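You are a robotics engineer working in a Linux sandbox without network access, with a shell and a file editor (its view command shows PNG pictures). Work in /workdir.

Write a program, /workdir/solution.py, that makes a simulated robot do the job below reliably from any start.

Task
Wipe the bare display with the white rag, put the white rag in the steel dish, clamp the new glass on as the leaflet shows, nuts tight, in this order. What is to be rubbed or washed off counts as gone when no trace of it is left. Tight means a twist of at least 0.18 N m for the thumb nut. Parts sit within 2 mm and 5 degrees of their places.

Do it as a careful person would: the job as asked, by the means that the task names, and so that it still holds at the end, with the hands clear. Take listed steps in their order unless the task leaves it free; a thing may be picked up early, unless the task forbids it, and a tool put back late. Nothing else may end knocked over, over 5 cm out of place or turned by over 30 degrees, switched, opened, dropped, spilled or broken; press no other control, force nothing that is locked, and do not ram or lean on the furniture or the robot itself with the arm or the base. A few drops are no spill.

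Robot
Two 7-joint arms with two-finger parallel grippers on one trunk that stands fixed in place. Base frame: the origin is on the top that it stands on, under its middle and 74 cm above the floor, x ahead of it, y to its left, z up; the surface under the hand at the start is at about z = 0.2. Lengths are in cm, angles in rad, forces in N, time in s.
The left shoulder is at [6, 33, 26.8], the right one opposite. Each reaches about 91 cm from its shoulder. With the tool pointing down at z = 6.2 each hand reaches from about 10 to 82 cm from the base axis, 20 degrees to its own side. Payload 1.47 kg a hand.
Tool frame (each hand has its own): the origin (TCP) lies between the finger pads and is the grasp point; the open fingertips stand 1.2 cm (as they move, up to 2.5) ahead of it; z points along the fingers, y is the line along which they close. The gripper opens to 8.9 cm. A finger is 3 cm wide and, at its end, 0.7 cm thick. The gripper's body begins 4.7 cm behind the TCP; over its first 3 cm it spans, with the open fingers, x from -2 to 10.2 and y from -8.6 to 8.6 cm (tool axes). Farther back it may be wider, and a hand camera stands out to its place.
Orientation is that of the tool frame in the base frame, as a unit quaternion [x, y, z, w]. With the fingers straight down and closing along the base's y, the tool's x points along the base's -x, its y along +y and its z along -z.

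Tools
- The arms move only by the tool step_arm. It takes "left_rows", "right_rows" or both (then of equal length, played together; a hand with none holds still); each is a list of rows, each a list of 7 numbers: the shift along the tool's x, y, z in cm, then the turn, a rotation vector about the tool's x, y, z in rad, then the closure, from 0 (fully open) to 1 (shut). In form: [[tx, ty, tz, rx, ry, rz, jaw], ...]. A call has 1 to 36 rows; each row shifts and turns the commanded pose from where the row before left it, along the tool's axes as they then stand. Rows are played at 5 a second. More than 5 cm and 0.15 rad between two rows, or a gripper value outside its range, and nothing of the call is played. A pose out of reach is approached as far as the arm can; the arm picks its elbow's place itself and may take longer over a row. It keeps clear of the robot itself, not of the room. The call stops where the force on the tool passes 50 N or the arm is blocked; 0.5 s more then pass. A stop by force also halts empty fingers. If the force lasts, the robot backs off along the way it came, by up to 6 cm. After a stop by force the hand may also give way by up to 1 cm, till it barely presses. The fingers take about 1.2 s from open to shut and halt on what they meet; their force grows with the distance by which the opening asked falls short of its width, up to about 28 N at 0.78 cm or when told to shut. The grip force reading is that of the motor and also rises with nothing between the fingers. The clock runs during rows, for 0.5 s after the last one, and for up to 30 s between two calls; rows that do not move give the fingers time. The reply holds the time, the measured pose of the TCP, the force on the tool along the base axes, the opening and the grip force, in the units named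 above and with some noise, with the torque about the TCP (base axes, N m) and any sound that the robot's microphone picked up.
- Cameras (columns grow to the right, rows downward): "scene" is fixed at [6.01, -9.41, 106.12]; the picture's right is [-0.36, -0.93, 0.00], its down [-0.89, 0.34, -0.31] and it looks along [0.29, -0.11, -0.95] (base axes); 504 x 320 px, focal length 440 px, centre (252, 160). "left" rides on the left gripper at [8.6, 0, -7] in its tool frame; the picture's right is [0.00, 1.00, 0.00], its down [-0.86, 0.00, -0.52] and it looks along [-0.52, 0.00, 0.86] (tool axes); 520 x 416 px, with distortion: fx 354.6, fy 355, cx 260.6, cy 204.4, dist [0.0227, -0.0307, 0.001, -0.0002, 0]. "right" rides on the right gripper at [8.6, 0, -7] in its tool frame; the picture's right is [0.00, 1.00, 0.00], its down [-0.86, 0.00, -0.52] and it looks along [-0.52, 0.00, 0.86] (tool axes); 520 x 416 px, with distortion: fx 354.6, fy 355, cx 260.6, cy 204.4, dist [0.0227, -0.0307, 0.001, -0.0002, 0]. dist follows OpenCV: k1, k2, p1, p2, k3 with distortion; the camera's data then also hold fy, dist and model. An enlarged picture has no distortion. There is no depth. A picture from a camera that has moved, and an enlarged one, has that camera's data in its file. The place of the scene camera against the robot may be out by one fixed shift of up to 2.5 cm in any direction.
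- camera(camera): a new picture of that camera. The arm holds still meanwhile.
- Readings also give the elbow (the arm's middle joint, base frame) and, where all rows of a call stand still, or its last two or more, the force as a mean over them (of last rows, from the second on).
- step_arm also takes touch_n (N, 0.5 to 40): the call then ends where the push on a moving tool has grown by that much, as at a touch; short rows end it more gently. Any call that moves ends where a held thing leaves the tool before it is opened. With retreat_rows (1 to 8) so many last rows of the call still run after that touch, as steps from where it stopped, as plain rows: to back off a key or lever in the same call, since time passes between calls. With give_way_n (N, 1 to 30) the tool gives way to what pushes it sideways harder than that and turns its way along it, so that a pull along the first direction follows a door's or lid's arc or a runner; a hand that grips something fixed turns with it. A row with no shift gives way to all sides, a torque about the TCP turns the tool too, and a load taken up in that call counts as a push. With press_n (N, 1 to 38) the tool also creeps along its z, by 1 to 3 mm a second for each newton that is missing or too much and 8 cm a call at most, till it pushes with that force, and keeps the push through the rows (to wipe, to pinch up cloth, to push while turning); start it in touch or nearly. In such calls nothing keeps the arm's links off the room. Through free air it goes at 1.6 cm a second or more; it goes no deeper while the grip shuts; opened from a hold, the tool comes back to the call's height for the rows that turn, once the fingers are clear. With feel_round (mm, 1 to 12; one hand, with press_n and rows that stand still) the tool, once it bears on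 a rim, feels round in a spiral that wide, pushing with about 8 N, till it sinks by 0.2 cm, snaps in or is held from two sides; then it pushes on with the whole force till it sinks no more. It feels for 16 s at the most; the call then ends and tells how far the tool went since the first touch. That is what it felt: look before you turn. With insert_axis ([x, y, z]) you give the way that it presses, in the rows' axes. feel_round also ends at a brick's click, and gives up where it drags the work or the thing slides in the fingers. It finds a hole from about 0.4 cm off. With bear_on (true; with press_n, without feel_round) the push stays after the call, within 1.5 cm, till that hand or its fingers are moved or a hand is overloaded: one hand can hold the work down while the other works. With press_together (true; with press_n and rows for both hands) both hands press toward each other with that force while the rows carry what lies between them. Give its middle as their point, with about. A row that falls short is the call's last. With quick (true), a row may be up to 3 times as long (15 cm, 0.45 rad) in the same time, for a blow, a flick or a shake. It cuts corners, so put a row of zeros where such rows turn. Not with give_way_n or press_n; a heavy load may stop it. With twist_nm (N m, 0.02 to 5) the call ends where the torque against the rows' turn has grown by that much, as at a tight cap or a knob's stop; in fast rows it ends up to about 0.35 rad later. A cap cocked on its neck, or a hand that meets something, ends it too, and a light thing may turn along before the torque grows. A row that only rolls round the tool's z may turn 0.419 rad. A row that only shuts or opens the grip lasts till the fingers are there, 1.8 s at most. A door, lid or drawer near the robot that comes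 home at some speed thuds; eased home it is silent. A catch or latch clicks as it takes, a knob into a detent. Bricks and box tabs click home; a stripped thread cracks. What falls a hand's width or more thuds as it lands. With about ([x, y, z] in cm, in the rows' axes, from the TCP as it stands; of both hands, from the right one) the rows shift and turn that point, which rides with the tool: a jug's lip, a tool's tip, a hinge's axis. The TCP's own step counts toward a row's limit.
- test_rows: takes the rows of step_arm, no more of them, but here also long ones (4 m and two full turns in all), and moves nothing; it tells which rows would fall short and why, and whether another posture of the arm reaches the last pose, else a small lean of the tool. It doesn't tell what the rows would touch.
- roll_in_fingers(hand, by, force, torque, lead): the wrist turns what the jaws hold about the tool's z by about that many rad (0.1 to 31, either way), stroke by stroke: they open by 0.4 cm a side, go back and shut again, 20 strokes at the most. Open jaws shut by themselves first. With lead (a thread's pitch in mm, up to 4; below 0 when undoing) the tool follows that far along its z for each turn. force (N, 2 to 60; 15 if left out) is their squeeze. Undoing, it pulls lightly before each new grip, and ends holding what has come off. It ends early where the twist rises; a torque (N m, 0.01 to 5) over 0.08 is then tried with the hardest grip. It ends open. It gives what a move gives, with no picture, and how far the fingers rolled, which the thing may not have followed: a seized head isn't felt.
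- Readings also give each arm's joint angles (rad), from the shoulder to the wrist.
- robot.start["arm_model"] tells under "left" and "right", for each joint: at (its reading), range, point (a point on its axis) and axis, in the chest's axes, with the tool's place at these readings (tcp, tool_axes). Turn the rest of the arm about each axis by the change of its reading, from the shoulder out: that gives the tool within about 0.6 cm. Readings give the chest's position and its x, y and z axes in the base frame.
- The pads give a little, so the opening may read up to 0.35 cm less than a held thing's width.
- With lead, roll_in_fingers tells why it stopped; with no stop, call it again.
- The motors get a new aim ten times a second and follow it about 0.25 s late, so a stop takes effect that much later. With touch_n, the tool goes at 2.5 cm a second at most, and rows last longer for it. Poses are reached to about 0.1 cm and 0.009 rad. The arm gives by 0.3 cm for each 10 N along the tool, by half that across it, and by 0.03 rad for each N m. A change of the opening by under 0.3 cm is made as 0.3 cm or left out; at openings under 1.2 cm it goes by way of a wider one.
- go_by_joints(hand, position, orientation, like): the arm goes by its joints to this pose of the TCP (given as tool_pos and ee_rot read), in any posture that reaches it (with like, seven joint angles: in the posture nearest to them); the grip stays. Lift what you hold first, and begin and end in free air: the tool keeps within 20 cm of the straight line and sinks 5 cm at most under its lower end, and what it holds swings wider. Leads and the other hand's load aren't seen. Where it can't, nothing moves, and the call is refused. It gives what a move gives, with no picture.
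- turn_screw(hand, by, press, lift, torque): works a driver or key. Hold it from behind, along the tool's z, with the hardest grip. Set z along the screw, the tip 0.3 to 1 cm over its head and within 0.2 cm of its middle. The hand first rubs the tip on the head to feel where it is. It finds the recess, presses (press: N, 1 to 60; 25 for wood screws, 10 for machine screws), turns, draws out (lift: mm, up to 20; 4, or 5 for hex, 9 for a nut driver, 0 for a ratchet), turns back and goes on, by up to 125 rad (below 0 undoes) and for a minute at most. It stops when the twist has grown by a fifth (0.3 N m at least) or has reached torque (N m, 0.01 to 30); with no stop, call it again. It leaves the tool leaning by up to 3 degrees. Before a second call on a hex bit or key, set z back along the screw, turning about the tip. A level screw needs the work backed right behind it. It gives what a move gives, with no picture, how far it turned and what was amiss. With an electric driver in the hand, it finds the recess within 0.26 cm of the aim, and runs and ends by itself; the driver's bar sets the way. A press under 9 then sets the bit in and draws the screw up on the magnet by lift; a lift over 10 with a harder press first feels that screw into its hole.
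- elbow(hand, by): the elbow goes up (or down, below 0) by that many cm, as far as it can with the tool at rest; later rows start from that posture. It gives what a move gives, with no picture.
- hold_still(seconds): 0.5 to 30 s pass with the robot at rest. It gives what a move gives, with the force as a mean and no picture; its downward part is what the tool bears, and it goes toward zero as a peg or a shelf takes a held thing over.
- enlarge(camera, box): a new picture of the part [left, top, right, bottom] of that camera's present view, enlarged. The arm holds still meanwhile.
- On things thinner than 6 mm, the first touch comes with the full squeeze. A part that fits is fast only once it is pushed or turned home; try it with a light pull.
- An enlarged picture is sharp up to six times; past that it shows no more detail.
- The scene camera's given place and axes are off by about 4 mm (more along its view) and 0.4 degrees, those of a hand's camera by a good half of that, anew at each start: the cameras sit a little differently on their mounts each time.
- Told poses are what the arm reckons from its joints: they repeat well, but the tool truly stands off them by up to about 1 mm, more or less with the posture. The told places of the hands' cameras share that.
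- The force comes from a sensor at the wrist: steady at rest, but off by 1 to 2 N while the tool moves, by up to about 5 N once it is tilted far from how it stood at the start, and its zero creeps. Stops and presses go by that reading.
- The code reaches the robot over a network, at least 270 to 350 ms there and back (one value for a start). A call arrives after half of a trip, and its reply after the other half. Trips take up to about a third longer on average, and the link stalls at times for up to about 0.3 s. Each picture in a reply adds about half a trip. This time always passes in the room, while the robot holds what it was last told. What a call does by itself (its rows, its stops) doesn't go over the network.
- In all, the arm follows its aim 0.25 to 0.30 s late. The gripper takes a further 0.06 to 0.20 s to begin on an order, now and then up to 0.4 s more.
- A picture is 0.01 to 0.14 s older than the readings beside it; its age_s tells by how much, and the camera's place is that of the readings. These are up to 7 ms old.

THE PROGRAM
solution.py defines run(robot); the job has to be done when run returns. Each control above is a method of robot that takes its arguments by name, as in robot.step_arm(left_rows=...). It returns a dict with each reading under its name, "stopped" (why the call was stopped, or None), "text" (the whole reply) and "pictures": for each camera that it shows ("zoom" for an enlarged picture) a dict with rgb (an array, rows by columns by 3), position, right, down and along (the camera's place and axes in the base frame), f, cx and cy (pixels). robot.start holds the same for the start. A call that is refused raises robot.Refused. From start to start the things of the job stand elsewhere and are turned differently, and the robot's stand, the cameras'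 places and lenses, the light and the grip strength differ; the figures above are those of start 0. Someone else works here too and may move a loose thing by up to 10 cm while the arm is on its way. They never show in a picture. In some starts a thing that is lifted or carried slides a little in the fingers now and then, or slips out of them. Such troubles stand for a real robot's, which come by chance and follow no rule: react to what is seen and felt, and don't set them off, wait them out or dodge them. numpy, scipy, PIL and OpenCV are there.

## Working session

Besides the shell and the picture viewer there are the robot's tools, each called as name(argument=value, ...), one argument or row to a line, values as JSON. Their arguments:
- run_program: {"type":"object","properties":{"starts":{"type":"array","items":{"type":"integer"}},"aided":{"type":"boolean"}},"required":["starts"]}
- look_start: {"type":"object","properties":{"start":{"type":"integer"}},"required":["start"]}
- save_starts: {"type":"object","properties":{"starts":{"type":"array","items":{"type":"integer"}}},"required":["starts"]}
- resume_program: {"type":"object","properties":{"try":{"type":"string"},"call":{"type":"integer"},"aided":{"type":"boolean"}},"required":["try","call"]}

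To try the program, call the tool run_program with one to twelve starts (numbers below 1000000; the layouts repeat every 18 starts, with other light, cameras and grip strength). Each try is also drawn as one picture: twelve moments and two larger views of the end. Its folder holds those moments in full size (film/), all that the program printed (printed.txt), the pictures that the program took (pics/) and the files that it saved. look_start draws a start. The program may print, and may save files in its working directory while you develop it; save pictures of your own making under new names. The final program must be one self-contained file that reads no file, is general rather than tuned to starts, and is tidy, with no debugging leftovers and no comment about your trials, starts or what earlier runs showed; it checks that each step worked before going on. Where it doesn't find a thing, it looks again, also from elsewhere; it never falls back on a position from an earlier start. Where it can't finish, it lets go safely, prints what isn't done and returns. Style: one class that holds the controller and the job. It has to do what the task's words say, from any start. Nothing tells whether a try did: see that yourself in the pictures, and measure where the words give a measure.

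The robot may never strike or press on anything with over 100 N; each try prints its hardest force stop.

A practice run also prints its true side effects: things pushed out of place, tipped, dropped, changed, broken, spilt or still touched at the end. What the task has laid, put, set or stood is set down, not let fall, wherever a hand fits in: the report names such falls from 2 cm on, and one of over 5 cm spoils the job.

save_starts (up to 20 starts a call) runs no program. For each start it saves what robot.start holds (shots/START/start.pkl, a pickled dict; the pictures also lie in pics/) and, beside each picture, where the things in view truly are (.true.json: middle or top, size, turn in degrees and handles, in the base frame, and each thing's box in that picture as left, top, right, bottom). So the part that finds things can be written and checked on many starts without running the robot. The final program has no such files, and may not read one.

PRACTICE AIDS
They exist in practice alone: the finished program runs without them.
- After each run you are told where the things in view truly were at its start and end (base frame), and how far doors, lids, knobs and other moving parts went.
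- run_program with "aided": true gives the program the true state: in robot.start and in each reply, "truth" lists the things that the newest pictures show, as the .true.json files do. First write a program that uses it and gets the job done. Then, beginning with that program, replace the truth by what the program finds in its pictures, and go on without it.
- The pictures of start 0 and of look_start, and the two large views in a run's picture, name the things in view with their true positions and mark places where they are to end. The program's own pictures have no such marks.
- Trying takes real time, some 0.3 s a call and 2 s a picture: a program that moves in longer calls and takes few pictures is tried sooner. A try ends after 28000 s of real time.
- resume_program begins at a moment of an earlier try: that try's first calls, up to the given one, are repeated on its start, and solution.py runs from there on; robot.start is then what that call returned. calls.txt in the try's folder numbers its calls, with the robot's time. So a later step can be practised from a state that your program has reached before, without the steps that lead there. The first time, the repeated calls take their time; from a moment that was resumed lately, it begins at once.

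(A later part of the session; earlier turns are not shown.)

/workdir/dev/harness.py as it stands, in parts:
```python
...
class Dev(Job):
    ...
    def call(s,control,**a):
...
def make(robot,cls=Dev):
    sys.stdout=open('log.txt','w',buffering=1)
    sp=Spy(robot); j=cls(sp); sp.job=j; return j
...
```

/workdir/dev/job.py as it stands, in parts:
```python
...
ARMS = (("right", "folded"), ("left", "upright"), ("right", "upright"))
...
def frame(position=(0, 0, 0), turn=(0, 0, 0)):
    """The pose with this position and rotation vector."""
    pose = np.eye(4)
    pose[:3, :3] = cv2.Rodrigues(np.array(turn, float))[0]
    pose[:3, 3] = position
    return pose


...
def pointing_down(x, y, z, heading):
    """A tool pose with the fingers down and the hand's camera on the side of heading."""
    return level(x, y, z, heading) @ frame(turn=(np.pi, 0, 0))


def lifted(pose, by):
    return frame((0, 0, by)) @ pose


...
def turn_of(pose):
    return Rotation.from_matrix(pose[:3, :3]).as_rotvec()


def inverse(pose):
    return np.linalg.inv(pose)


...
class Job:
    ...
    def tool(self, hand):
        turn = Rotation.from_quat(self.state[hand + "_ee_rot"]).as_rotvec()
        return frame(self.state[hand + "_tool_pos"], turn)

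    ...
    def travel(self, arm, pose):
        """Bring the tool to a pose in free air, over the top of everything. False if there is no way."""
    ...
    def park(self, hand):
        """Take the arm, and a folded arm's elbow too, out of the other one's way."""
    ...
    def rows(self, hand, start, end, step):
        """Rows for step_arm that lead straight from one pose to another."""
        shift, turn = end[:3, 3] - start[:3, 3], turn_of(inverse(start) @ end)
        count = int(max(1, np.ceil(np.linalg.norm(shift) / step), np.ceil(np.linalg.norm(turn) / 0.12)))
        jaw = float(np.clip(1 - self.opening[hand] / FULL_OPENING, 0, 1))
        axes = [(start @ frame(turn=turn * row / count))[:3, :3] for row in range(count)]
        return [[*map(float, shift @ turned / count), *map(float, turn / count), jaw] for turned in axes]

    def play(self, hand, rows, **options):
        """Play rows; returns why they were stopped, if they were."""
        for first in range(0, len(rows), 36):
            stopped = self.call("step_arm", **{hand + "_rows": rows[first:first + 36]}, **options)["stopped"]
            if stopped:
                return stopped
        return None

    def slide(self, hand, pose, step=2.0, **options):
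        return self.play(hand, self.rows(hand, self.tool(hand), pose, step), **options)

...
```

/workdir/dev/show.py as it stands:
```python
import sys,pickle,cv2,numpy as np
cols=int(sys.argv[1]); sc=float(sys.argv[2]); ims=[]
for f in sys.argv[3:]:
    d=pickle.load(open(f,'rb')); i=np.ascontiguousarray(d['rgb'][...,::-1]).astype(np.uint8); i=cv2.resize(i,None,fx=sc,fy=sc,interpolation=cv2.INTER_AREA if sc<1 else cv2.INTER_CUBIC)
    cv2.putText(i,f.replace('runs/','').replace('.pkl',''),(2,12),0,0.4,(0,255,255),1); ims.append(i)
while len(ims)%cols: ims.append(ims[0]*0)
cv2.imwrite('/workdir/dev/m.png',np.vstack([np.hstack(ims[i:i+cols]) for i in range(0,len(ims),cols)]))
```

```bash
cd /workdir && for s in 0 2 5; do echo == $s; grep -vE '^(left_|right_(ee|wrist|mean|grasp|joint|elbow|width)|chest)|settle|down None|time:|jaws are shut|rolled: 0.0|25.4, -11.9' runs/019_start$s/log.txt | sed -E "s/'size': \[[^]]*\], //; s/; the commanded.*(got|one)//; s/the force on the tool changed by as much as was asked/touch/; s/'(name|centre|foot_top_z)': //g" | awk '/nut True/{f=1} f' | grep -v '^right_tool_pos: \[1[34]' | grep -v 'strokes: 0'| cut -c1-190 | head -48; done
```

```text
== 0
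[ 428.4|  734] nut True [47.2 -4.2  9.8]
[ 442.9|  750] grip 2.68 13.8 [-0.4   0.    1.    0.   -0.04  0.03]
[ 444.5|  754] {'thumb nut', [47.2, -4.3, 7.7], 'yaw': 61.0, 'tilt': 0, [7.0, 8.4]} 2.68
[ 456.8|  775] {'thumb nut', [27.9, -34.6, 6.7], 'yaw': -151.0, 'tilt': 0, [6.0, 7.4]} 2.68
[ 456.8|  775] fix [0.1 0. ]
[ 463.6|  785] insert stopped in row 7 (left hand): touch z 4.766917110536166 seat 4.0 [-1.2  -0.3   1.4   0.   -0.12  0.04]
[ 463.6|  787] {'thumb nut', [28.0, -34.6, 5.5], 'yaw': -158.0, 'tilt': 0, [4.8, 6.2]}
fingers rolled: 6.004
strokes: 3 [ 28.04 -34.64   7.45] [-0.6   0.1   1.1   0.   -0.06  0.02]
[ 484.0|  820] {'thumb nut', [28.0, -34.6, 5.4], 'yaw': -142.0, 'tilt': 0, [4.7, 6.1]}
fingers rolled: 18.5
strokes: 7 [ 28.09 -34.5    7.12] [-0.4  -0.2   1.1   0.04 -0.04  0.01]
[ 548.6|  923] {'thumb nut', [28.0, -34.6, 5.1], 'yaw': -122.0, 'tilt': 0, [4.4, 5.8]}
fingers rolled: 15.708
strokes: 6 [ 28.12 -34.58   6.71] [-0.3   0.1   0.7  -0.01 -0.01  0.01]
[ 610.4| 1025] {'thumb nut', [28.0, -34.6, 4.9], 'yaw': 57.0, 'tilt': 0, [4.2, 5.6]}
[ 613.4| 1029] PLACED {'thumb nut', [28.0, -34.6, 4.9], 'yaw': 57.0, 'tilt': 0, [4.2, 5.6]}
[ 626.6| 1043] nut True [42.7  9.1  9.8]
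[ 641.5| 1061] grip 2.68 15.6 [ 0.    0.2  -0.3  -0.04  0.01 -0.01]
[ 643.2| 1066] {'thumb nut', [42.7, 9.1, 7.7], 'yaw': -67.0, 'tilt': 0, [7.0, 8.4]} 2.6
[ 652.9| 1084] {'thumb nut', [28.0, -15.6, 6.6], 'yaw': -112.0, 'tilt': 0, [5.9, 7.3]} 2.6
[ 652.9| 1084] fix [0.  0.2]
[ 659.1| 1094] insert stopped in row 3 (right hand): touch z 5.7769392622843325 seat 4.0 [ 0.1  -0.4  -0.7  -0.01  0.01 -0.02]
[ 659.1| 1096] {'thumb nut', [28.0, -15.4, 6.4], 'yaw': -112.0, 'tilt': 0, [5.7, 7.1]}
   STOPPED roll_in_fingers the grip shut on nothing
right_tool_pos: [28.04, -15.07, 8.37]
fingers rolled: 1.745
strokes: 2
stopped: the grip shut on nothing [ 28.04 -15.07   8.37] [-0.1   0.1  -0.5   0.   -0.01 -0.01]
right_tool_pos: [28.04, -15.07, 8.37]
right_tool_pos: [28.04, -15.07, 8.37]
right_tool_pos: [28.04, -15.07, 8.37]
right_tool_pos: [28.04, -15.07, 8.37]
right_tool_pos: [28.04, -15.07, 8.37]
right_tool_pos: [28.04, -15.07, 8.37]
right_tool_pos: [28.04, -15.07, 8.37]
right_tool_pos: [28.04, -15.07, 8.37]
right_tool_pos: [28.04, -15.07, 8.37]
== 2
[ 420.4|  678] nut True [ 20.2 -12.3   9.8]
[ 429.7|  690] down stopped in row 3 (left hand): touch [-0.4  -0.1   0.5   0.03 -0.01  0.  ]
   STOPPED step_arm stopped in row 1 (left hand): the force on the tool passed its limit at 50 N (the readings are from after the stop)
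[ 437.7|  699] grip 2.59 13.3 [-0.9   3.8   8.8   0.1  -0.15  0.01]
[ 440.3|  705] {'thumb nut', [19.3, -12.4, 7.4], 'yaw': 169.0, 'tilt': 4, [6.6, 8.2]} 2.59
[ 451.0|  725] {'thumb nut', [28.0, -29.7, 6.8], 'yaw': -22.0, 'tilt': 3, [6.0, 7.6]} 2.59
[ 451.0|  725] fix [0.  0.1]
[ 458.8|  735] insert stopped in row 7 (left hand): touch z 4.766939301823381 seat 4.0 [ 0.4  -0.7  -0.1   0.09  0.03  0.  ]
[ 458.8|  738] {'thumb nut', [28.0, -29.6, 5.5], 'yaw': -22.0, 'tilt': 0, [4.8, 6.2]}
stops so far: 1, the hardest at 50 N
fingers rolled: 6.004
strokes: 3 [ 27.98 -29.58   7.43] [ 0.1  -0.5  -0.6   0.05  0.   -0.01]
[ 479.4|  773] {'thumb nut', [28.0, -29.6, 5.4], 'yaw': -6.0, 'tilt': 0, [4.7, 6.1]}
stops so far: 1, the hardest at 50 N
fingers rolled: 18.85
strokes: 7 [ 28.02 -29.59   7.17] [ 0.   -0.4  -0.3   0.05 -0.02 -0.01]
[ 544.8|  879] {'thumb nut', [28.0, -29.6, 5.1], 'yaw': -7.0, 'tilt': 0, [4.4, 5.8]}
stops so far: 1, the hardest at 50 N
fingers rolled: 15.533
strokes: 6 [ 28.07 -29.6    6.89] [ 0.   -0.4  -0.6   0.05 -0.03 -0.01]
[ 607.0|  990] {'thumb nut', [28.0, -29.6, 4.9], 'yaw': -177.0, 'tilt': 0, [4.2, 5.6]}
   STOPPED roll_in_fingers the twist at the wrist rose to the torque asked for
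stops so far: 1, the hardest at 50 N
fingers rolled: 5.62
strokes: 4
stopped: the twist at the wrist rose [ 27.99 -29.58   6.74] [-0.3  -0.4  -0.5   0.06 -0.08 -0.01]
[ 644.4| 1075] {'thumb nut', [28.0, -29.6, 4.8], 'yaw': -156.0, 'tilt': 0, [4.1, 5.5]}
[ 647.5| 1079] PLACED {'thumb nut', [28.0, -29.6, 4.8], 'yaw': -156.0, 'tilt': 0, [4.1, 5.5]}
[ 657.9| 1090] nut True [46.5 -4.2  9.8]
[ 673.4| 1107] grip 2.67 13.7 [ 0.2   0.    0.3  -0.01  0.02  0.  ]
[ 675.1| 1112] {'thumb nut', [46.5, -4.2, 7.8], 'yaw': 54.0, 'tilt': 0, [7.1, 8.6]} 2.67
[ 684.1| 1128] {'thumb nut', [28.1, -10.3, 6.8], 'yaw': 28.0, 'tilt': 0, [6.1, 7.5]} 2.67
[ 684.1| 1128] fix [-0.1 -0.1]
[ 691.9| 1140] insert stopped in row 8 (right hand): touch z 4.74695588190183 seat 4.0 [ 0.5   0.3   0.8  -0.01  0.02  0.01]
[ 691.9| 1142] {'thumb nut', [28.0, -10.4, 5.5], 'yaw': 22.0, 'tilt': 0, [4.8, 6.2]}
right_tool_pos: [27.99, -10.4, 7.37]
stops so far: 1, the hardest at 50 N
fingers rolled: 6.004
strokes: 4 [ 27.99 -10.4    7.37] [ 0.3   0.1   0.2  -0.02  0.05 -0.01]
[ 721.7| 1187] {'thumb nut', [28.0, -10.4, 5.4], 'yaw': 38.0, 'tilt': 0, [4.7, 6.1]}
right_tool_pos: [28.06, -10.3, 7.0]
stops so far: 1, the hardest at 50 N
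fingers rolled: 17.453
strokes: 7 [ 28.06 -10.3    7.  ] [ 0.3   0.    0.   -0.01  0.04  0.01]
[ 787.1| 1303] {'thumb nut', [28.0, -10.4, 5.2], 'yaw': 118.0, 'tilt': 0, [4.5, 5.9]}
   STOPPED roll_in_fingers the twist at the wrist rose to the torque asked for
right_tool_pos: [28.05, -10.39, 6.76]
stops so far: 1, the hardest at 50 N
== 5
[ 391.8|  627] nut True [39.9 11.8  9.8]
[ 406.3|  643] grip 2.68 12.8 [ 0.1   0.1   0.2  -0.01  0.03  0.  ]
[ 408.1|  650] {'thumb nut', [39.9, 11.7, 7.8], 'yaw': -20.0, 'tilt': 0, [7.1, 8.5]} 2.68
[ 418.5|  670] {'thumb nut', [28.0, -29.6, 6.8], 'yaw': -61.0, 'tilt': 1, [6.1, 7.6]} 2.68
[ 418.5|  670] fix [0. 0.]
[ 425.9|  681] insert stopped in row 7 (right hand): touch z 4.7169670405578135 seat 4.0 [ 0.2   0.1   0.4  -0.03  0.03  0.02]
[ 425.9|  683] {'thumb nut', [28.0, -29.6, 5.5], 'yaw': -61.0, 'tilt': 0, [4.8, 6.2]}
right_tool_pos: [27.97, -29.56, 7.38]
fingers rolled: 6.004
strokes: 4 [ 27.97 -29.56   7.38] [ 0.1   0.    0.1  -0.01  0.03 -0.01]
[ 454.7|  725] {'thumb nut', [28.0, -29.6, 5.4], 'yaw': -51.0, 'tilt': 0, [4.7, 6.1]}
right_tool_pos: [27.96, -29.56, 6.99]
fingers rolled: 18.5
strokes: 7 [ 27.96 -29.56   6.99] [0.1  0.   0.3  0.   0.04 0.  ]
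[ 520.2|  812] {'thumb nut', [28.0, -29.6, 5.1], 'yaw': -32.0, 'tilt': 0, [4.4, 5.8]}
right_tool_pos: [28.02, -29.61, 6.75]
fingers rolled: 15.708
strokes: 6 [ 28.02 -29.61   6.75] [ 0.2  -0.3   0.2   0.04  0.06 -0.01]
[ 582.8|  915] {'thumb nut', [28.0, -29.6, 4.9], 'yaw': 148.0, 'tilt': 0, [4.2, 5.6]}
[ 585.8|  920] PLACED {'thumb nut', [28.0, -29.6, 4.9], 'yaw': 148.0, 'tilt': 0, [4.2, 5.6]}
[ 594.8|  929] nut True [26.2 20.7  9.8]
[ 609.5|  948] grip 2.68 11.9 [ 0.7   0.6   0.7  -0.08  0.11  0.  ]
[ 611.3|  952] {'thumb nut', [26.2, 20.7, 7.7], 'yaw': -112.0, 'tilt': 0, [7.0, 8.4]} 2.68
[ 621.3|  968] {'thumb nut', [28.0, -10.4, 6.6], 'yaw': 29.0, 'tilt': 0, [5.9, 7.3]} 2.68
[ 621.3|  968] fix [0. 0.]
[ 628.5|  980] insert stopped in row 7 (left hand): touch z 4.836939301767886 seat 4.0 [ 0.9  -1.4  -0.7  -0.14  0.09  0.  ]
[ 628.5|  982] {'thumb nut', [28.0, -10.4, 5.5], 'yaw': 22.0, 'tilt': 0, [4.8, 6.2]}
fingers rolled: 6.004
strokes: 3 [ 27.98 -10.42   7.5 ] [ 0.6   0.3   0.   -0.04  0.09  0.  ]
[ 648.2| 1012] {'thumb nut', [28.0, -10.4, 5.4], 'yaw': 38.0, 'tilt': 0, [4.7, 6.1]}
fingers rolled: 18.85
strokes: 7 [ 27.98 -10.47   7.19] [ 0.4   0.5   0.1  -0.06  0.07  0.  ]
[ 713.9| 1116] {'thumb nut', [28.0, -10.4, 5.1], 'yaw': 38.0, 'tilt': 0, [4.4, 5.8]}
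   STOPPED roll_in_fingers the twist at the wrist rose to the torque asked for
fingers rolled: 10.594
strokes: 6
stopped: the twist at the wrist rose to the torque asked for [ 28.05 -10.39   6.94] [0.5  0.1  0.2  0.   0.07 0.01]
[ 772.1| 1218] {'thumb nut', [28.0, -10.4, 5.0], 'yaw': 138.0, 'tilt': 0, [4.3, 5.7]}
   STOPPED roll_in_fingers the twist at the wrist rose to the torque asked for
strokes: 2
stopped: the twist at the wrist rose to the torque asked for [ 27.99 -10.4    6.91] [0.4  0.   0.4  0.01 0.07 0.01]
[ 785.0| 1241] {'thumb nut', [28.0, -10.4, 5.0], 'yaw': 138.0, 'tilt': 0, [4.3, 5.7]}
   STOPPED roll_in_fingers the twist at the wrist rose to the torque asked for
strokes: 2
stopped: the twist at the wrist rose to the torque asked for [ 27.98 -10.45   6.89] [ 0.5   0.2   0.6  -0.01  0.08  0.01]
[ 797.7| 1264] {'thumb nut', [28.0, -10.4, 5.0], 'yaw': 136.0, 'tilt': 0, [4.3, 5.7]}
   STOPPED roll_in_fingers the twist at the wrist rose to the torque asked for
strokes: 2
```

```bash
cd /workdir && for s in 2 5; do echo == $s; grep -E 'insert|PLACED|fix|NO WAY|STOPPED|REFUSED|_over|\] grip' runs/019_start$s/log.txt | sed -E "s/'size': \[[^]]*\], //; s/; the commanded.*(got|one)//; s/the force on the tool changed by as much as was asked/touch/; s/'(name|centre|foot_top_z)': //g" | cut -c1-150 | head -34; done
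```

```text
== 2
[  48.1|   52] grip 6.8 23.4 [ 0.2  -0.1   0.1   0.    0.04  0.01]
[  60.8|   77] fix [ 0.    -0.015]
[  67.8|   89] insert stopped in row 5 (right hand): touch z 2.115632323328796 seat 1.2 [-0.1  -0.5   0.    0.    0.   -0.01]
[  90.1|  139] PLACED {'end guide', [28.0, -26.5, 2.0], 'yaw': -89.0, 'tilt': 0, [1.4, 2.6]}
[ 117.7|  171] grip 5.72 18.3 [-0.4   0.    2.5   0.05  0.04 -0.04]
[ 130.1|  193] fix [0.  0.1]
[ 137.5|  205] insert stopped in row 6 (left hand): touch z 1.8918597620094233 seat 1.5 [ 0.2  -0.7   0.6   0.1  -0.02 -0.02]
[ 159.4|  247] PLACED {'bare display', [28.0, -20.0, 2.0], 'yaw': -89.0, 'tilt': 0, [1.8, 2.1]}
[ 180.3|  271] grip 5.67 18.4 [-0.1  -0.3   0.    0.05 -0.01  0.  ]
[ 192.1|  294] fix [-0.1  0.1]
[ 197.4|  301] insert stopped in row 6 (left hand): touch z 2.1418886644983495 seat 1.8 [ 0.1  -0.6   0.3   0.09 -0.05 -0.02]
[ 219.0|  356] PLACED {'cover glass', [28.0, -20.1, 2.2], 'yaw': 90.0, 'tilt': 0, [2.1, 2.3]}
[ 244.4|  387] grip 5.37 13.6 [-0.5   0.    3.2   0.03  0.05  0.01]
[ 252.2|  404] fix [0. 0.]
[ 254.7|  408] insert stopped in row 5 (right hand): touch z 2.3250181723408656 seat 2.0 [-0.1  -0.2   1.1   0.09  0.    0.01]
[ 276.3|  461] PLACED {'silicone pad', [28.0, -19.9, 2.6], 'yaw': 88.0, 'tilt': 0, [2.2, 3.0]}
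[ 296.0|  486] grip 5.0 23.2 [0.2  0.3  1.   0.13 0.09 0.01]
[ 309.9|  511] fix [0.  0.1]
[ 319.2|  524] insert stopped in row 15 (right hand): touch z 2.892351559860717 seat 2.7 [-0.1  -0.4  -1.6   0.06 -0.02  0.  ]
[ 322.6|  533] PLACED {'pressure plate', [28.1, -19.9, 3.3], 'yaw': 90.0, 'tilt': 0, [2.9, 3.7]}
[ 341.1|  554] grip 1.92 14.3 [-0.2  -0.1   0.3   0.   -0.02  0.01]
[ 353.0|  576] fix [ 0.  -0.1]
[ 361.6|  590] insert stopped in row 12 (right hand): touch z 3.7049572545435865 seat 3.5 [0.2  0.1  0.9  0.01 0.03 0.  ]
[ 365.0|  598] PLACED {'nylon washer', [28.0, -29.7, 4.0], 'yaw': 61.0, 'tilt': 0, [3.7, 4.2]}
[ 385.7|  624] grip 1.92 13.9 [ 0.1  -0.2   0.4   0.02  0.02  0.  ]
[ 396.8|  644] fix [0. 0.]
[ 405.4|  658] insert stopped in row 11 (right hand): touch z 3.7049778607377086 seat 3.5 [ 0.2  -0.4   1.1   0.02  0.02 -0.01]
[ 408.9|  666] PLACED {'nylon washer', [28.0, -10.4, 4.0], 'yaw': 29.0, 'tilt': 0, [3.7, 4.2]}
   STOPPED step_arm stopped in row 1 (left hand): the force on the tool passed its limit at 50 N (the readings are from after the stop)
[ 437.7|  699] grip 2.59 13.3 [-0.9   3.8   8.8   0.1  -0.15  0.01]
[ 451.0|  725] fix [0.  0.1]
[ 458.8|  735] insert stopped in row 7 (left hand): touch z 4.766939301823381 seat 4.0 [ 0.4  -0.7  -0.1   0.09  0.03  0.  ]
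   STOPPED roll_in_fingers the twist at the wrist rose to the torque asked for
[ 647.5| 1079] PLACED {'thumb nut', [28.0, -29.6, 4.8], 'yaw': -156.0, 'tilt': 0, [4.1, 5.5]}
== 5
[  52.5|   57] grip 6.8 17.7 [0.   0.   0.2  0.03 0.02 0.  ]
[  64.7|   82] fix [0.    0.085]
[  72.0|   94] insert stopped in row 7 (right hand): touch z 1.3356323355468382 seat 1.2 [ 0.   -0.6   1.   -0.05 -0.05  0.01]
[  75.8|  102] PLACED {'end guide', [28.0, -26.5, 2.0], 'yaw': -90.0, 'tilt': 0, [1.4, 2.6]}
[ 101.9|  131] grip 5.72 13.1 [ 0.2  -0.1   0.    0.03  0.03  0.  ]
[ 108.3|  147] fix [ 0.  -0.1]
[ 111.7|  151] insert stopped in row 4 (left hand): touch z 2.5619243608350315 seat 1.5 [-0.4   0.2   0.3   0.   -0.01  0.02]
   STOPPED step_arm stopped in row 3 (left hand): it sank and bears again, or is held from two sides
[ 119.3|  168] PLACED {'bare display', [28.0, -20.0, 2.0], 'yaw': -91.0, 'tilt': 0, [1.8, 2.1]}
[ 138.7|  190] grip 5.68 14.7 [ 0.   -0.1   0.2   0.03 -0.02  0.02]
[ 150.2|  213] fix [ 0.  -0.1]
[ 156.9|  223] insert stopped in row 4 (left hand): touch z 2.571929838599676 seat 1.8 [ 0.1   0.2  -0.2  -0.02  0.02  0.01]
[ 179.0|  270] PLACED {'cover glass', [28.1, -20.0, 2.2], 'yaw': 90.0, 'tilt': 0, [2.1, 2.3]}
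[ 205.9|  300] grip 5.4 12.6 [ 0.2   0.3   0.6  -0.02  0.03  0.  ]
[ 218.0|  327] fix [0.1 0. ]
[ 225.0|  340] insert stopped in row 5 (right hand): touch z 2.225013594075044 seat 2.0 [ 0.   -0.2   1.3   0.03  0.02  0.01]
[ 228.5|  348] PLACED {'silicone pad', [28.1, -20.0, 2.6], 'yaw': 90.0, 'tilt': 0, [2.2, 3.0]}
[ 247.7|  373] grip 5.0 17.2 [-0.4   0.4   0.9   0.14  0.02  0.04]
[ 258.8|  394] fix [0.1 0.1]
[ 267.6|  407] insert stopped in row 15 (right hand): touch z 3.0823900935646713 seat 2.7 [ 0.1   0.   -1.3   0.06  0.02  0.02]
   STOPPED step_arm stopped in row 3 (right hand): it sank and bears again, or is held from two sides
[ 279.0|  435] PLACED {'pressure plate', [28.1, -20.1, 3.3], 'yaw': 90.0, 'tilt': 0, [2.9, 3.7]}
[ 301.0|  462] grip 2.0 17.4 [-2.8   5.8  12.7   0.32  0.11  0.09]
[ 313.9|  484] fix [0. 0.]
[ 322.0|  496] insert stopped in row 11 (right hand): touch z 3.854962406220945 seat 3.5 [ 0.3   0.4   0.9  -0.03  0.06  0.  ]
[ 344.2|  557] PLACED {'nylon washer', [27.9, -29.7, 4.0], 'yaw': 115.0, 'tilt': 0, [3.7, 4.2]}
[ 363.5|  579] grip 1.92 13.6 [ 0.1  -0.1   0.1   0.03  0.02 -0.01]
[ 374.5|  598] fix [-0.1  0. ]
[ 382.7|  612] insert stopped in row 11 (right hand): touch z 3.685003618938987 seat 3.5 [0.3  0.1  1.8  0.   0.01 0.01]
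[ 385.9|  621] PLACED {'nylon washer', [27.9, -10.4, 4.0], 'yaw': -61.0, 'tilt': 0, [3.7, 4.2]}
[ 406.3|  643] grip 2.68 12.8 [ 0.1   0.1   0.2  -0.01  0.03  0.  ]
[ 418.5|  670] fix [0. 0.]
[ 425.9|  681] insert stopped in row 7 (right hand): touch z 4.7169670405578135 seat 4.0 [ 0.2   0.1   0.4  -0.03  0.03  0.02]
[ 585.8|  920] PLACED {'thumb nut', [28.0, -29.6, 4.9], 'yaw': 148.0, 'tilt': 0, [4.2, 5.6]}
```

```bash
cd /workdir && cp solution.py dev/exp_mech.py && python3 dev/show.py 4 0.8 $(ls runs/019_start5/v*_{held,over,placed}.pkl | sort | awk 'NR<=18||NR==22||NR==23' ) && cat > solution.py <<'E'
import sys; sys.path.insert(0,'/workdir/dev')
from harness import *
def run(robot):
    j=make(robot); RF,LU,RU=ARMS
    j.travel(LU,pointing_down(34,23,32,np.pi/2))
    for arm,xy,hd in ((RF,(28,-25),np.pi/2),(LU,(28,-15),np.pi/2)):
        h=arm[0]
        def err(P): T=j.tool(h); return np.r_[T[:3,3]-P[:3,3],turn_of(T@inverse(P))*57.3].round(3)
        for mode in ('open','corr','corr'):
            j.travel(arm,pointing_down(xy[0]+np.random.randn()*3,xy[1]+np.random.randn()*3,18,hd+np.random.randn()*.3))
            P=pointing_down(*xy,16,hd); j.travel(arm,P); print(h,mode,'go',err(P))
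            for k in range(6):
                Q=lifted(P,-0.8)
                if mode=='open': j.play(h,j.rows(h,P,Q,2))
                else: j.slide(h,Q)
                P=Q; print('   ',err(P))
        for k in range(3):
            j.play(h,j.rows(h,P,P,2)); print(' still',err(P))
        j.call('hold_still',seconds=3); print(' hold',err(P))
        for d in (0.03,)*8+(-0.03,)*10:
            Q=frame((0,d,0))@P; j.play(h,j.rows(h,P,Q,2)); P=Q; print(' dy',d,err(P))
        j.park(h)
E
```

```text
(no output)
```

View /workdir/dev/m.png

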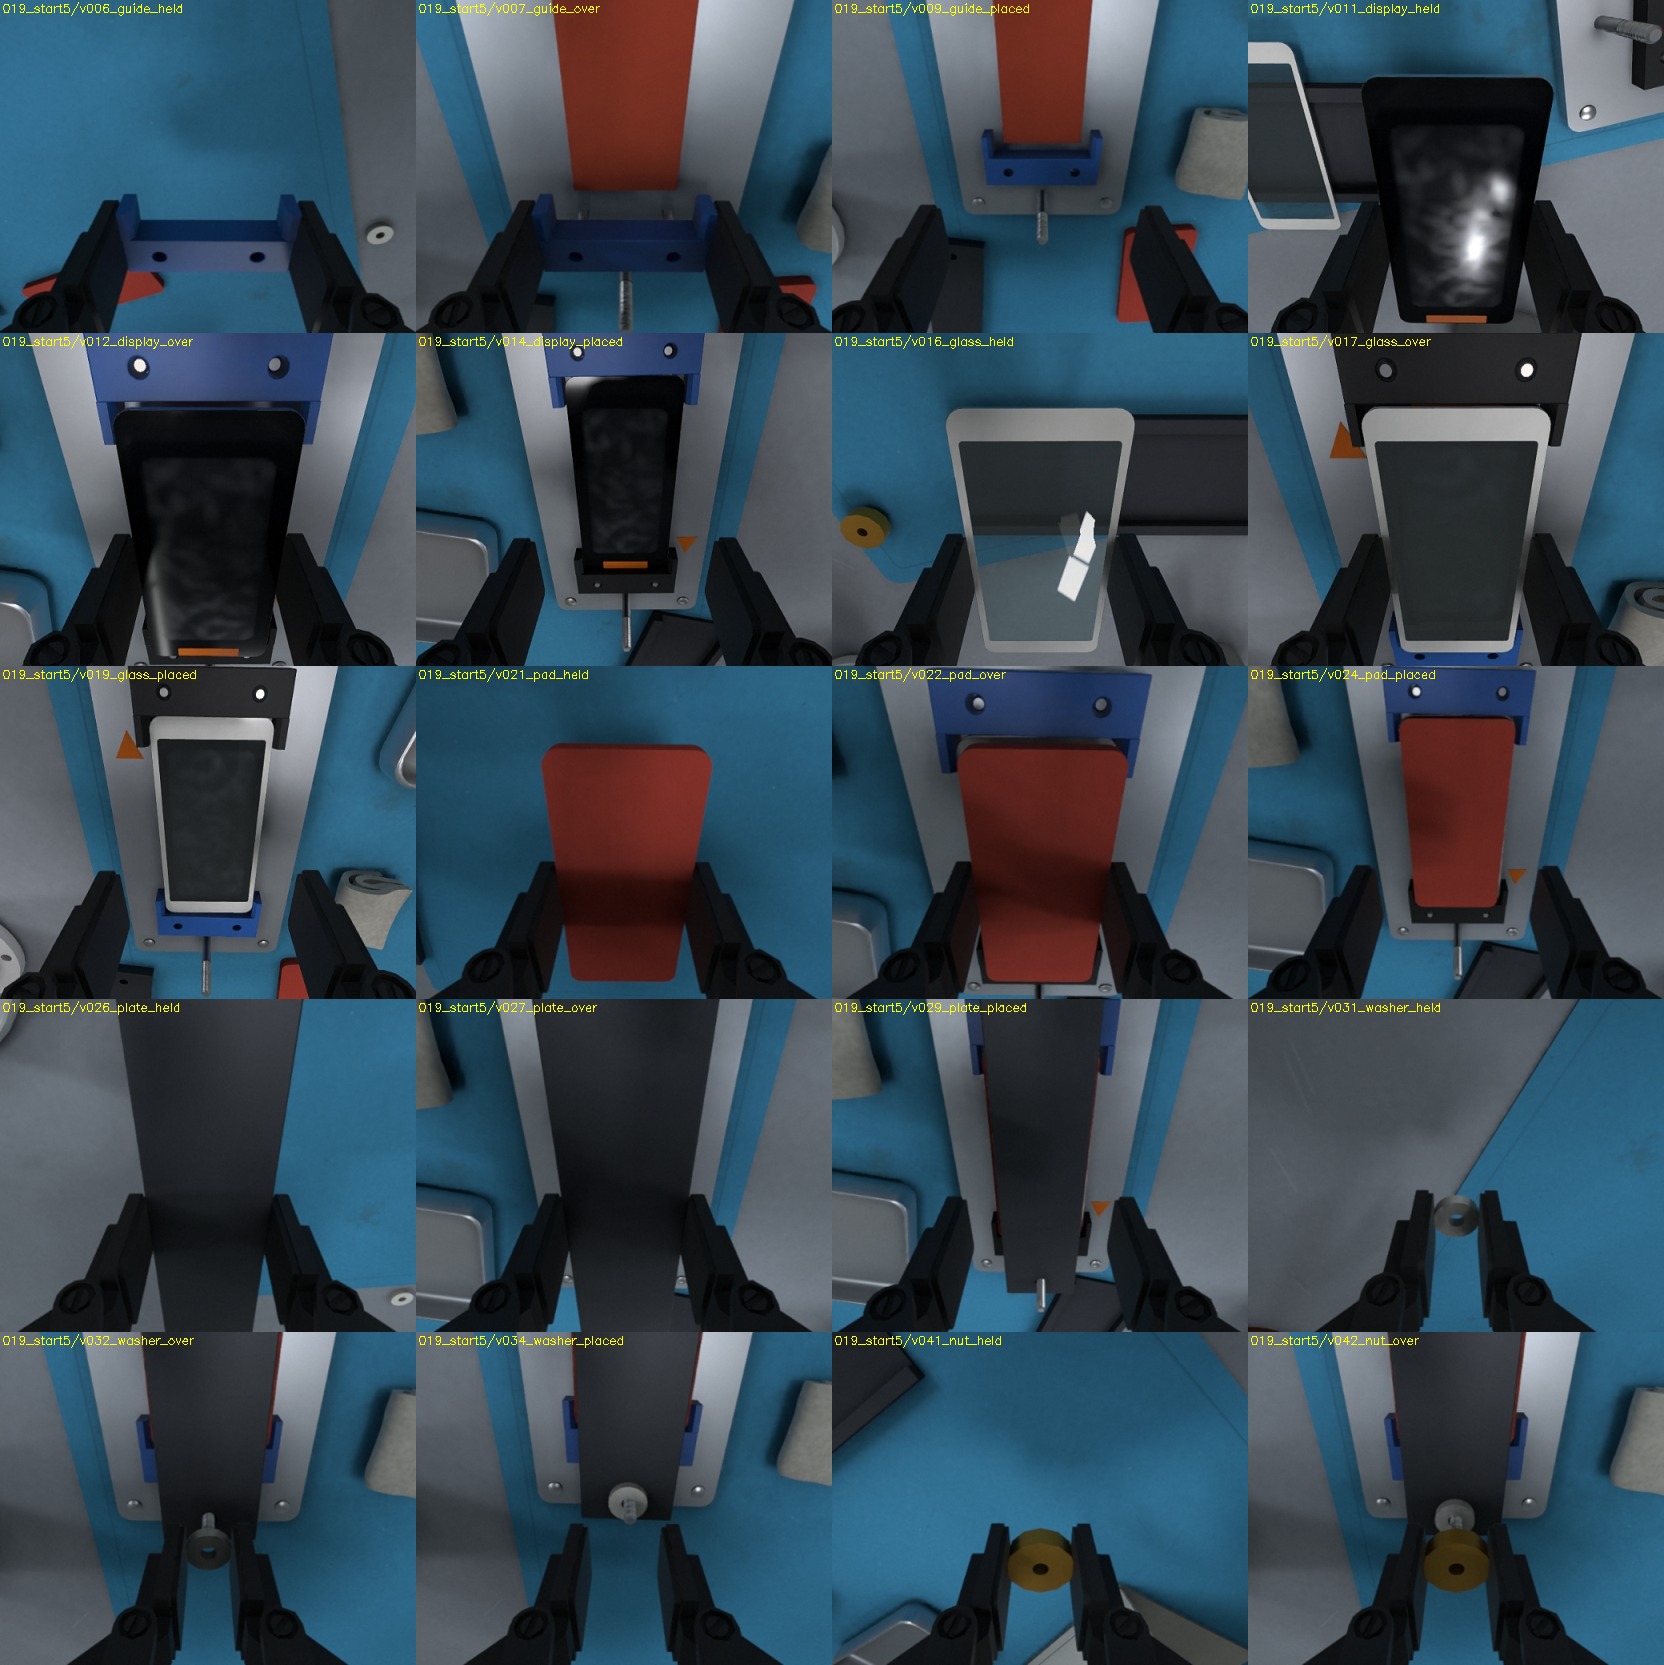

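run_program(
  starts=[0],
  aided=true,
)

```text
start 0: the program ran to its end; ended at 136 s after 101 calls; force stops 0; side effects: none; picture: runs/020_start0/film.png
truly, at the start (base frame, cm): white rag middle [38.9, -31.4, 1.5], its own corners [[40.5, -28.7, 2.2], [41.4, -29.4, 1.6], [41.2, -29.4, 1.0], [39.9, -29.1, 0.5]], 31% lying open; bare display middle [25.2, -6.4, 1.5], turned -3.0 degrees; dish top [41.5, -19.8, 0.6], turned -90.0 degrees; end guide middle [29.3, -68.9, 0.7], turned 98.0 degrees; cover glass middle [25.8, 4.6, 1.4], turned -3.0 degrees; silicone pad middle [39.5, -45.8, 0.6], turned 40.0 degrees; pressure plate middle [19.2, -51.3, 0.6], turned 13.0 degrees; nylon washer middle [39.6, -36.8, 0.5], turned -12.0 degrees; nylon washer middle [34.6, -54.9, 0.5], turned 113.0 degrees; thumb nut middle [47.2, -4.2, 0.9], turned 62.0 degrees; thumb nut middle [42.7, 9.1, 0.9], turned -75.0 degrees; steel dish middle [41.5, -19.8, 1.3], turned -90.0 degrees; glass rest middle [25.6, -0.4, 0.8], turned -93.0 degrees; leaflet middle [61.4, -36.8, 13.5], turned -101.0 degrees; stock carton middle [65.1, 26.4, 7.5], turned 3.0 degrees; stock carton middle [65.3, 26.7, 4.5], turned 0.0 degrees
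truly, at the end (base frame, cm): white rag middle [38.9, -31.4, 1.5], its own corners [[40.5, -28.7, 2.2], [41.4, -29.4, 1.6], [41.2, -29.4, 1.0], [39.9, -29.1, 0.5]], 31% lying open; bare display middle [25.2, -6.4, 1.5], turned -3.0 degrees; dish top [41.5, -19.8, 0.6], turned -90.0 degrees; cover glass middle [25.8, 4.6, 1.4], turned -3.0 degrees; silicone pad middle [39.5, -45.8, 0.6], turned 40.0 degrees; pressure plate middle [19.2, -51.3, 0.6], turned 13.0 degrees; nylon washer middle [39.6, -36.8, 0.5], turned -12.0 degrees; nylon washer middle [34.6, -54.9, 0.5], turned 113.0 degrees; thumb nut middle [47.2, -4.2, 0.9], turned 62.0 degrees; thumb nut middle [42.7, 9.1, 0.9], turned -75.0 degrees
```

```bash
cd /workdir && cat runs/020_start0/log.txt
```

```text
right open go [ 0.05   0.04  -0.02  -0.162  0.     0.324]
    [-0.02  -0.04   0.03  -0.162  0.    -0.162]
    [ 0.     0.04  -0.01  -0.162  0.    -0.162]
    [-0.02   0.02   0.    -0.162  0.    -0.162]
    [ 0.01   0.01  -0.02  -0.162  0.    -0.162]
    [ 0.01   0.01  -0.01  -0.162  0.    -0.162]
    [-0.01   0.04  -0.02  -0.162  0.    -0.162]
right corr go [ 0.07   0.02  -0.01  -0.     0.162  0.324]
    [-0.05  -0.05   0.03  -0.     0.162 -0.162]
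    [ 0.     0.07   0.01  -0.162 -0.324 -0.162]
    [-0.01   0.    -0.04  -0.     0.162 -0.162]
    [-0.01  -0.05   0.02   0.405 -0.081  0.324]
    [ 0.    -0.06  -0.01  -0.081  0.081 -0.162]
    [-0.07   0.02   0.    -0.081  0.081 -0.162]
right corr go [ 0.03   0.04  -0.01  -0.     0.162 -0.162]
    [-0.01  -0.08   0.    -0.     0.162 -0.162]
    [-0.02   0.08   0.    -0.243 -0.405  0.405]
    [-0.03  -0.03   0.02  -0.     0.    -0.162]
    [ 0.02   0.03   0.02  -0.162  0.    -0.081]
    [-0.02  -0.04   0.     0.405 -0.243  0.405]
    [ 0.03  -0.02  -0.01   0.081  0.567 -0.081]
 still [ 0.02  -0.03   0.     0.081  0.567 -0.081]
 still [ 0.02  -0.03   0.     0.081  0.567 -0.081]
 still [ 0.02  -0.03   0.     0.081  0.567 -0.081]
 hold [ 0.02  -0.03   0.     0.081  0.567 -0.081]
 dy 0.03 [ 0.02  -0.06   0.     0.081  0.567 -0.081]
 dy 0.03 [ 0.06   0.03   0.01   0.081  0.567 -0.081]
 dy 0.03 [ 0.06  -0.     0.     0.081  0.567 -0.081]
 dy 0.03 [ 0.06  -0.03   0.     0.081  0.567 -0.081]
 dy 0.03 [ 0.06  -0.06   0.01   0.081  0.567 -0.081]
 dy 0.03 [-0.01  -0.     0.01   0.081  0.567 -0.081]
 dy 0.03 [ 0.    -0.02   0.01   0.081  0.567 -0.081]
 dy 0.03 [ 0.    -0.05   0.01   0.081  0.567 -0.081]
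 dy -0.03 [ 0.    -0.02   0.01   0.081  0.567 -0.081]
 dy -0.03 [ 0.    -0.     0.01   0.081  0.567 -0.081]
 dy -0.03 [ 0.     0.04   0.01   0.081  0.567 -0.081]
 dy -0.03 [ 0.03   0.01   0.01   0.081  0.567 -0.081]
 dy -0.03 [ 0.01   0.04   0.     0.081  0.567 -0.081]
 dy -0.03 [-0.04  -0.02  -0.02   0.081  0.567 -0.162]
 dy -0.03 [-0.03   0.02  -0.02   0.162  0.486 -0.162]
 dy -0.03 [ 0.07   0.01  -0.01   0.162  0.486 -0.162]
 dy -0.03 [ 0.04  -0.04  -0.02   0.162  0.486 -0.162]
 dy -0.03 [ 0.04   0.    -0.02   0.162  0.486 -0.162]
left open go [-0.05   0.05  -0.04   0.081 -0.081  0.162]
    [ 0.    -0.04   0.02   0.081 -0.081  0.   ]
    [-0.03   0.02  -0.04   0.243 -0.081  0.   ]
    [ 0.    -0.04  -0.01   0.081 -0.081  0.   ]
    [ 0.     0.04   0.     0.243 -0.081  0.   ]
    [-0.02   0.01  -0.05   0.243 -0.081  0.   ]
    [ 0.01  -0.03   0.05   0.081 -0.081  0.   ]
left corr go [-0.04  -0.04  -0.04   0.081 -0.081  0.162]
    [ 0.04   0.01   0.09   0.    -0.162 -0.324]
    [ 0.01   0.05  -0.03   0.324  0.324  0.162]
    [-0.07   0.01  -0.04  -0.405 -0.081  0.162]
    [ 0.03  -0.02   0.07   0.081 -0.081 -0.324]
    [ 0.    -0.02  -0.03   0.081 -0.081  0.162]
    [-0.01   0.04  -0.05  -0.324 -0.     0.162]
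left corr go [-0.01  -0.03   0.04  -0.081  0.243  0.162]
    [ 0.06   0.01  -0.03  -0.243 -0.243 -0.324]
    [-0.07   0.06  -0.01   0.567  0.081  0.162]
    [ 0.07  -0.01   0.01  -0.162 -0.162  0.162]
    [-0.1   -0.08   0.06  -0.081  0.243 -0.324]
    [ 0.1    0.06  -0.07  -0.081 -0.081  0.162]
    [-0.06  -0.03   0.    -0.081 -0.243  0.081]
 still [-0.04  -0.01  -0.02  -0.081 -0.243  0.081]
 still [-0.04  -0.01  -0.02  -0.081 -0.243  0.081]
 still [-0.04  -0.01  -0.02  -0.081 -0.243  0.081]
 hold [-0.04  -0.01  -0.02  -0.081 -0.243  0.081]
 dy 0.03 [-0.04  -0.04  -0.02  -0.081 -0.243  0.081]
 dy 0.03 [-0.04  -0.07  -0.02  -0.081 -0.243  0.081]
 dy 0.03 [-0.04  -0.1   -0.02  -0.081 -0.243  0.081]
 dy 0.03 [ 0.01  -0.01  -0.05  -0.081 -0.243  0.162]
 dy 0.03 [ 0.    -0.05  -0.05  -0.081 -0.243  0.081]
 dy 0.03 [-0.11  -0.04  -0.04  -0.081 -0.243  0.081]
 dy 0.03 [-0.06   0.02  -0.05  -0.081 -0.243  0.162]
 dy 0.03 [-0.07  -0.02  -0.05  -0.081 -0.243  0.081]
 dy -0.03 [-0.07   0.01  -0.05  -0.081 -0.243  0.081]
 dy -0.03 [-0.07   0.04  -0.05  -0.081 -0.243  0.081]
 dy -0.03 [-0.09  -0.02  -0.06  -0.081 -0.243  0.081]
 dy -0.03 [-0.08   0.01  -0.06  -0.081 -0.243  0.081]
 dy -0.03 [-0.08   0.04  -0.06  -0.081 -0.243  0.081]
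 dy -0.03 [-0.02  -0.07  -0.05  -0.081 -0.243  0.081]
 dy -0.03 [-0.03  -0.04  -0.06  -0.081 -0.243  0.081]
 dy -0.03 [-0.02  -0.01  -0.05  -0.081 -0.243  0.081]
 dy -0.03 [-0.03   0.02  -0.05  -0.081 -0.243  0.081]
 dy -0.03 [-0.08  -0.03   0.06  -0.081 -0.243  0.081]
```

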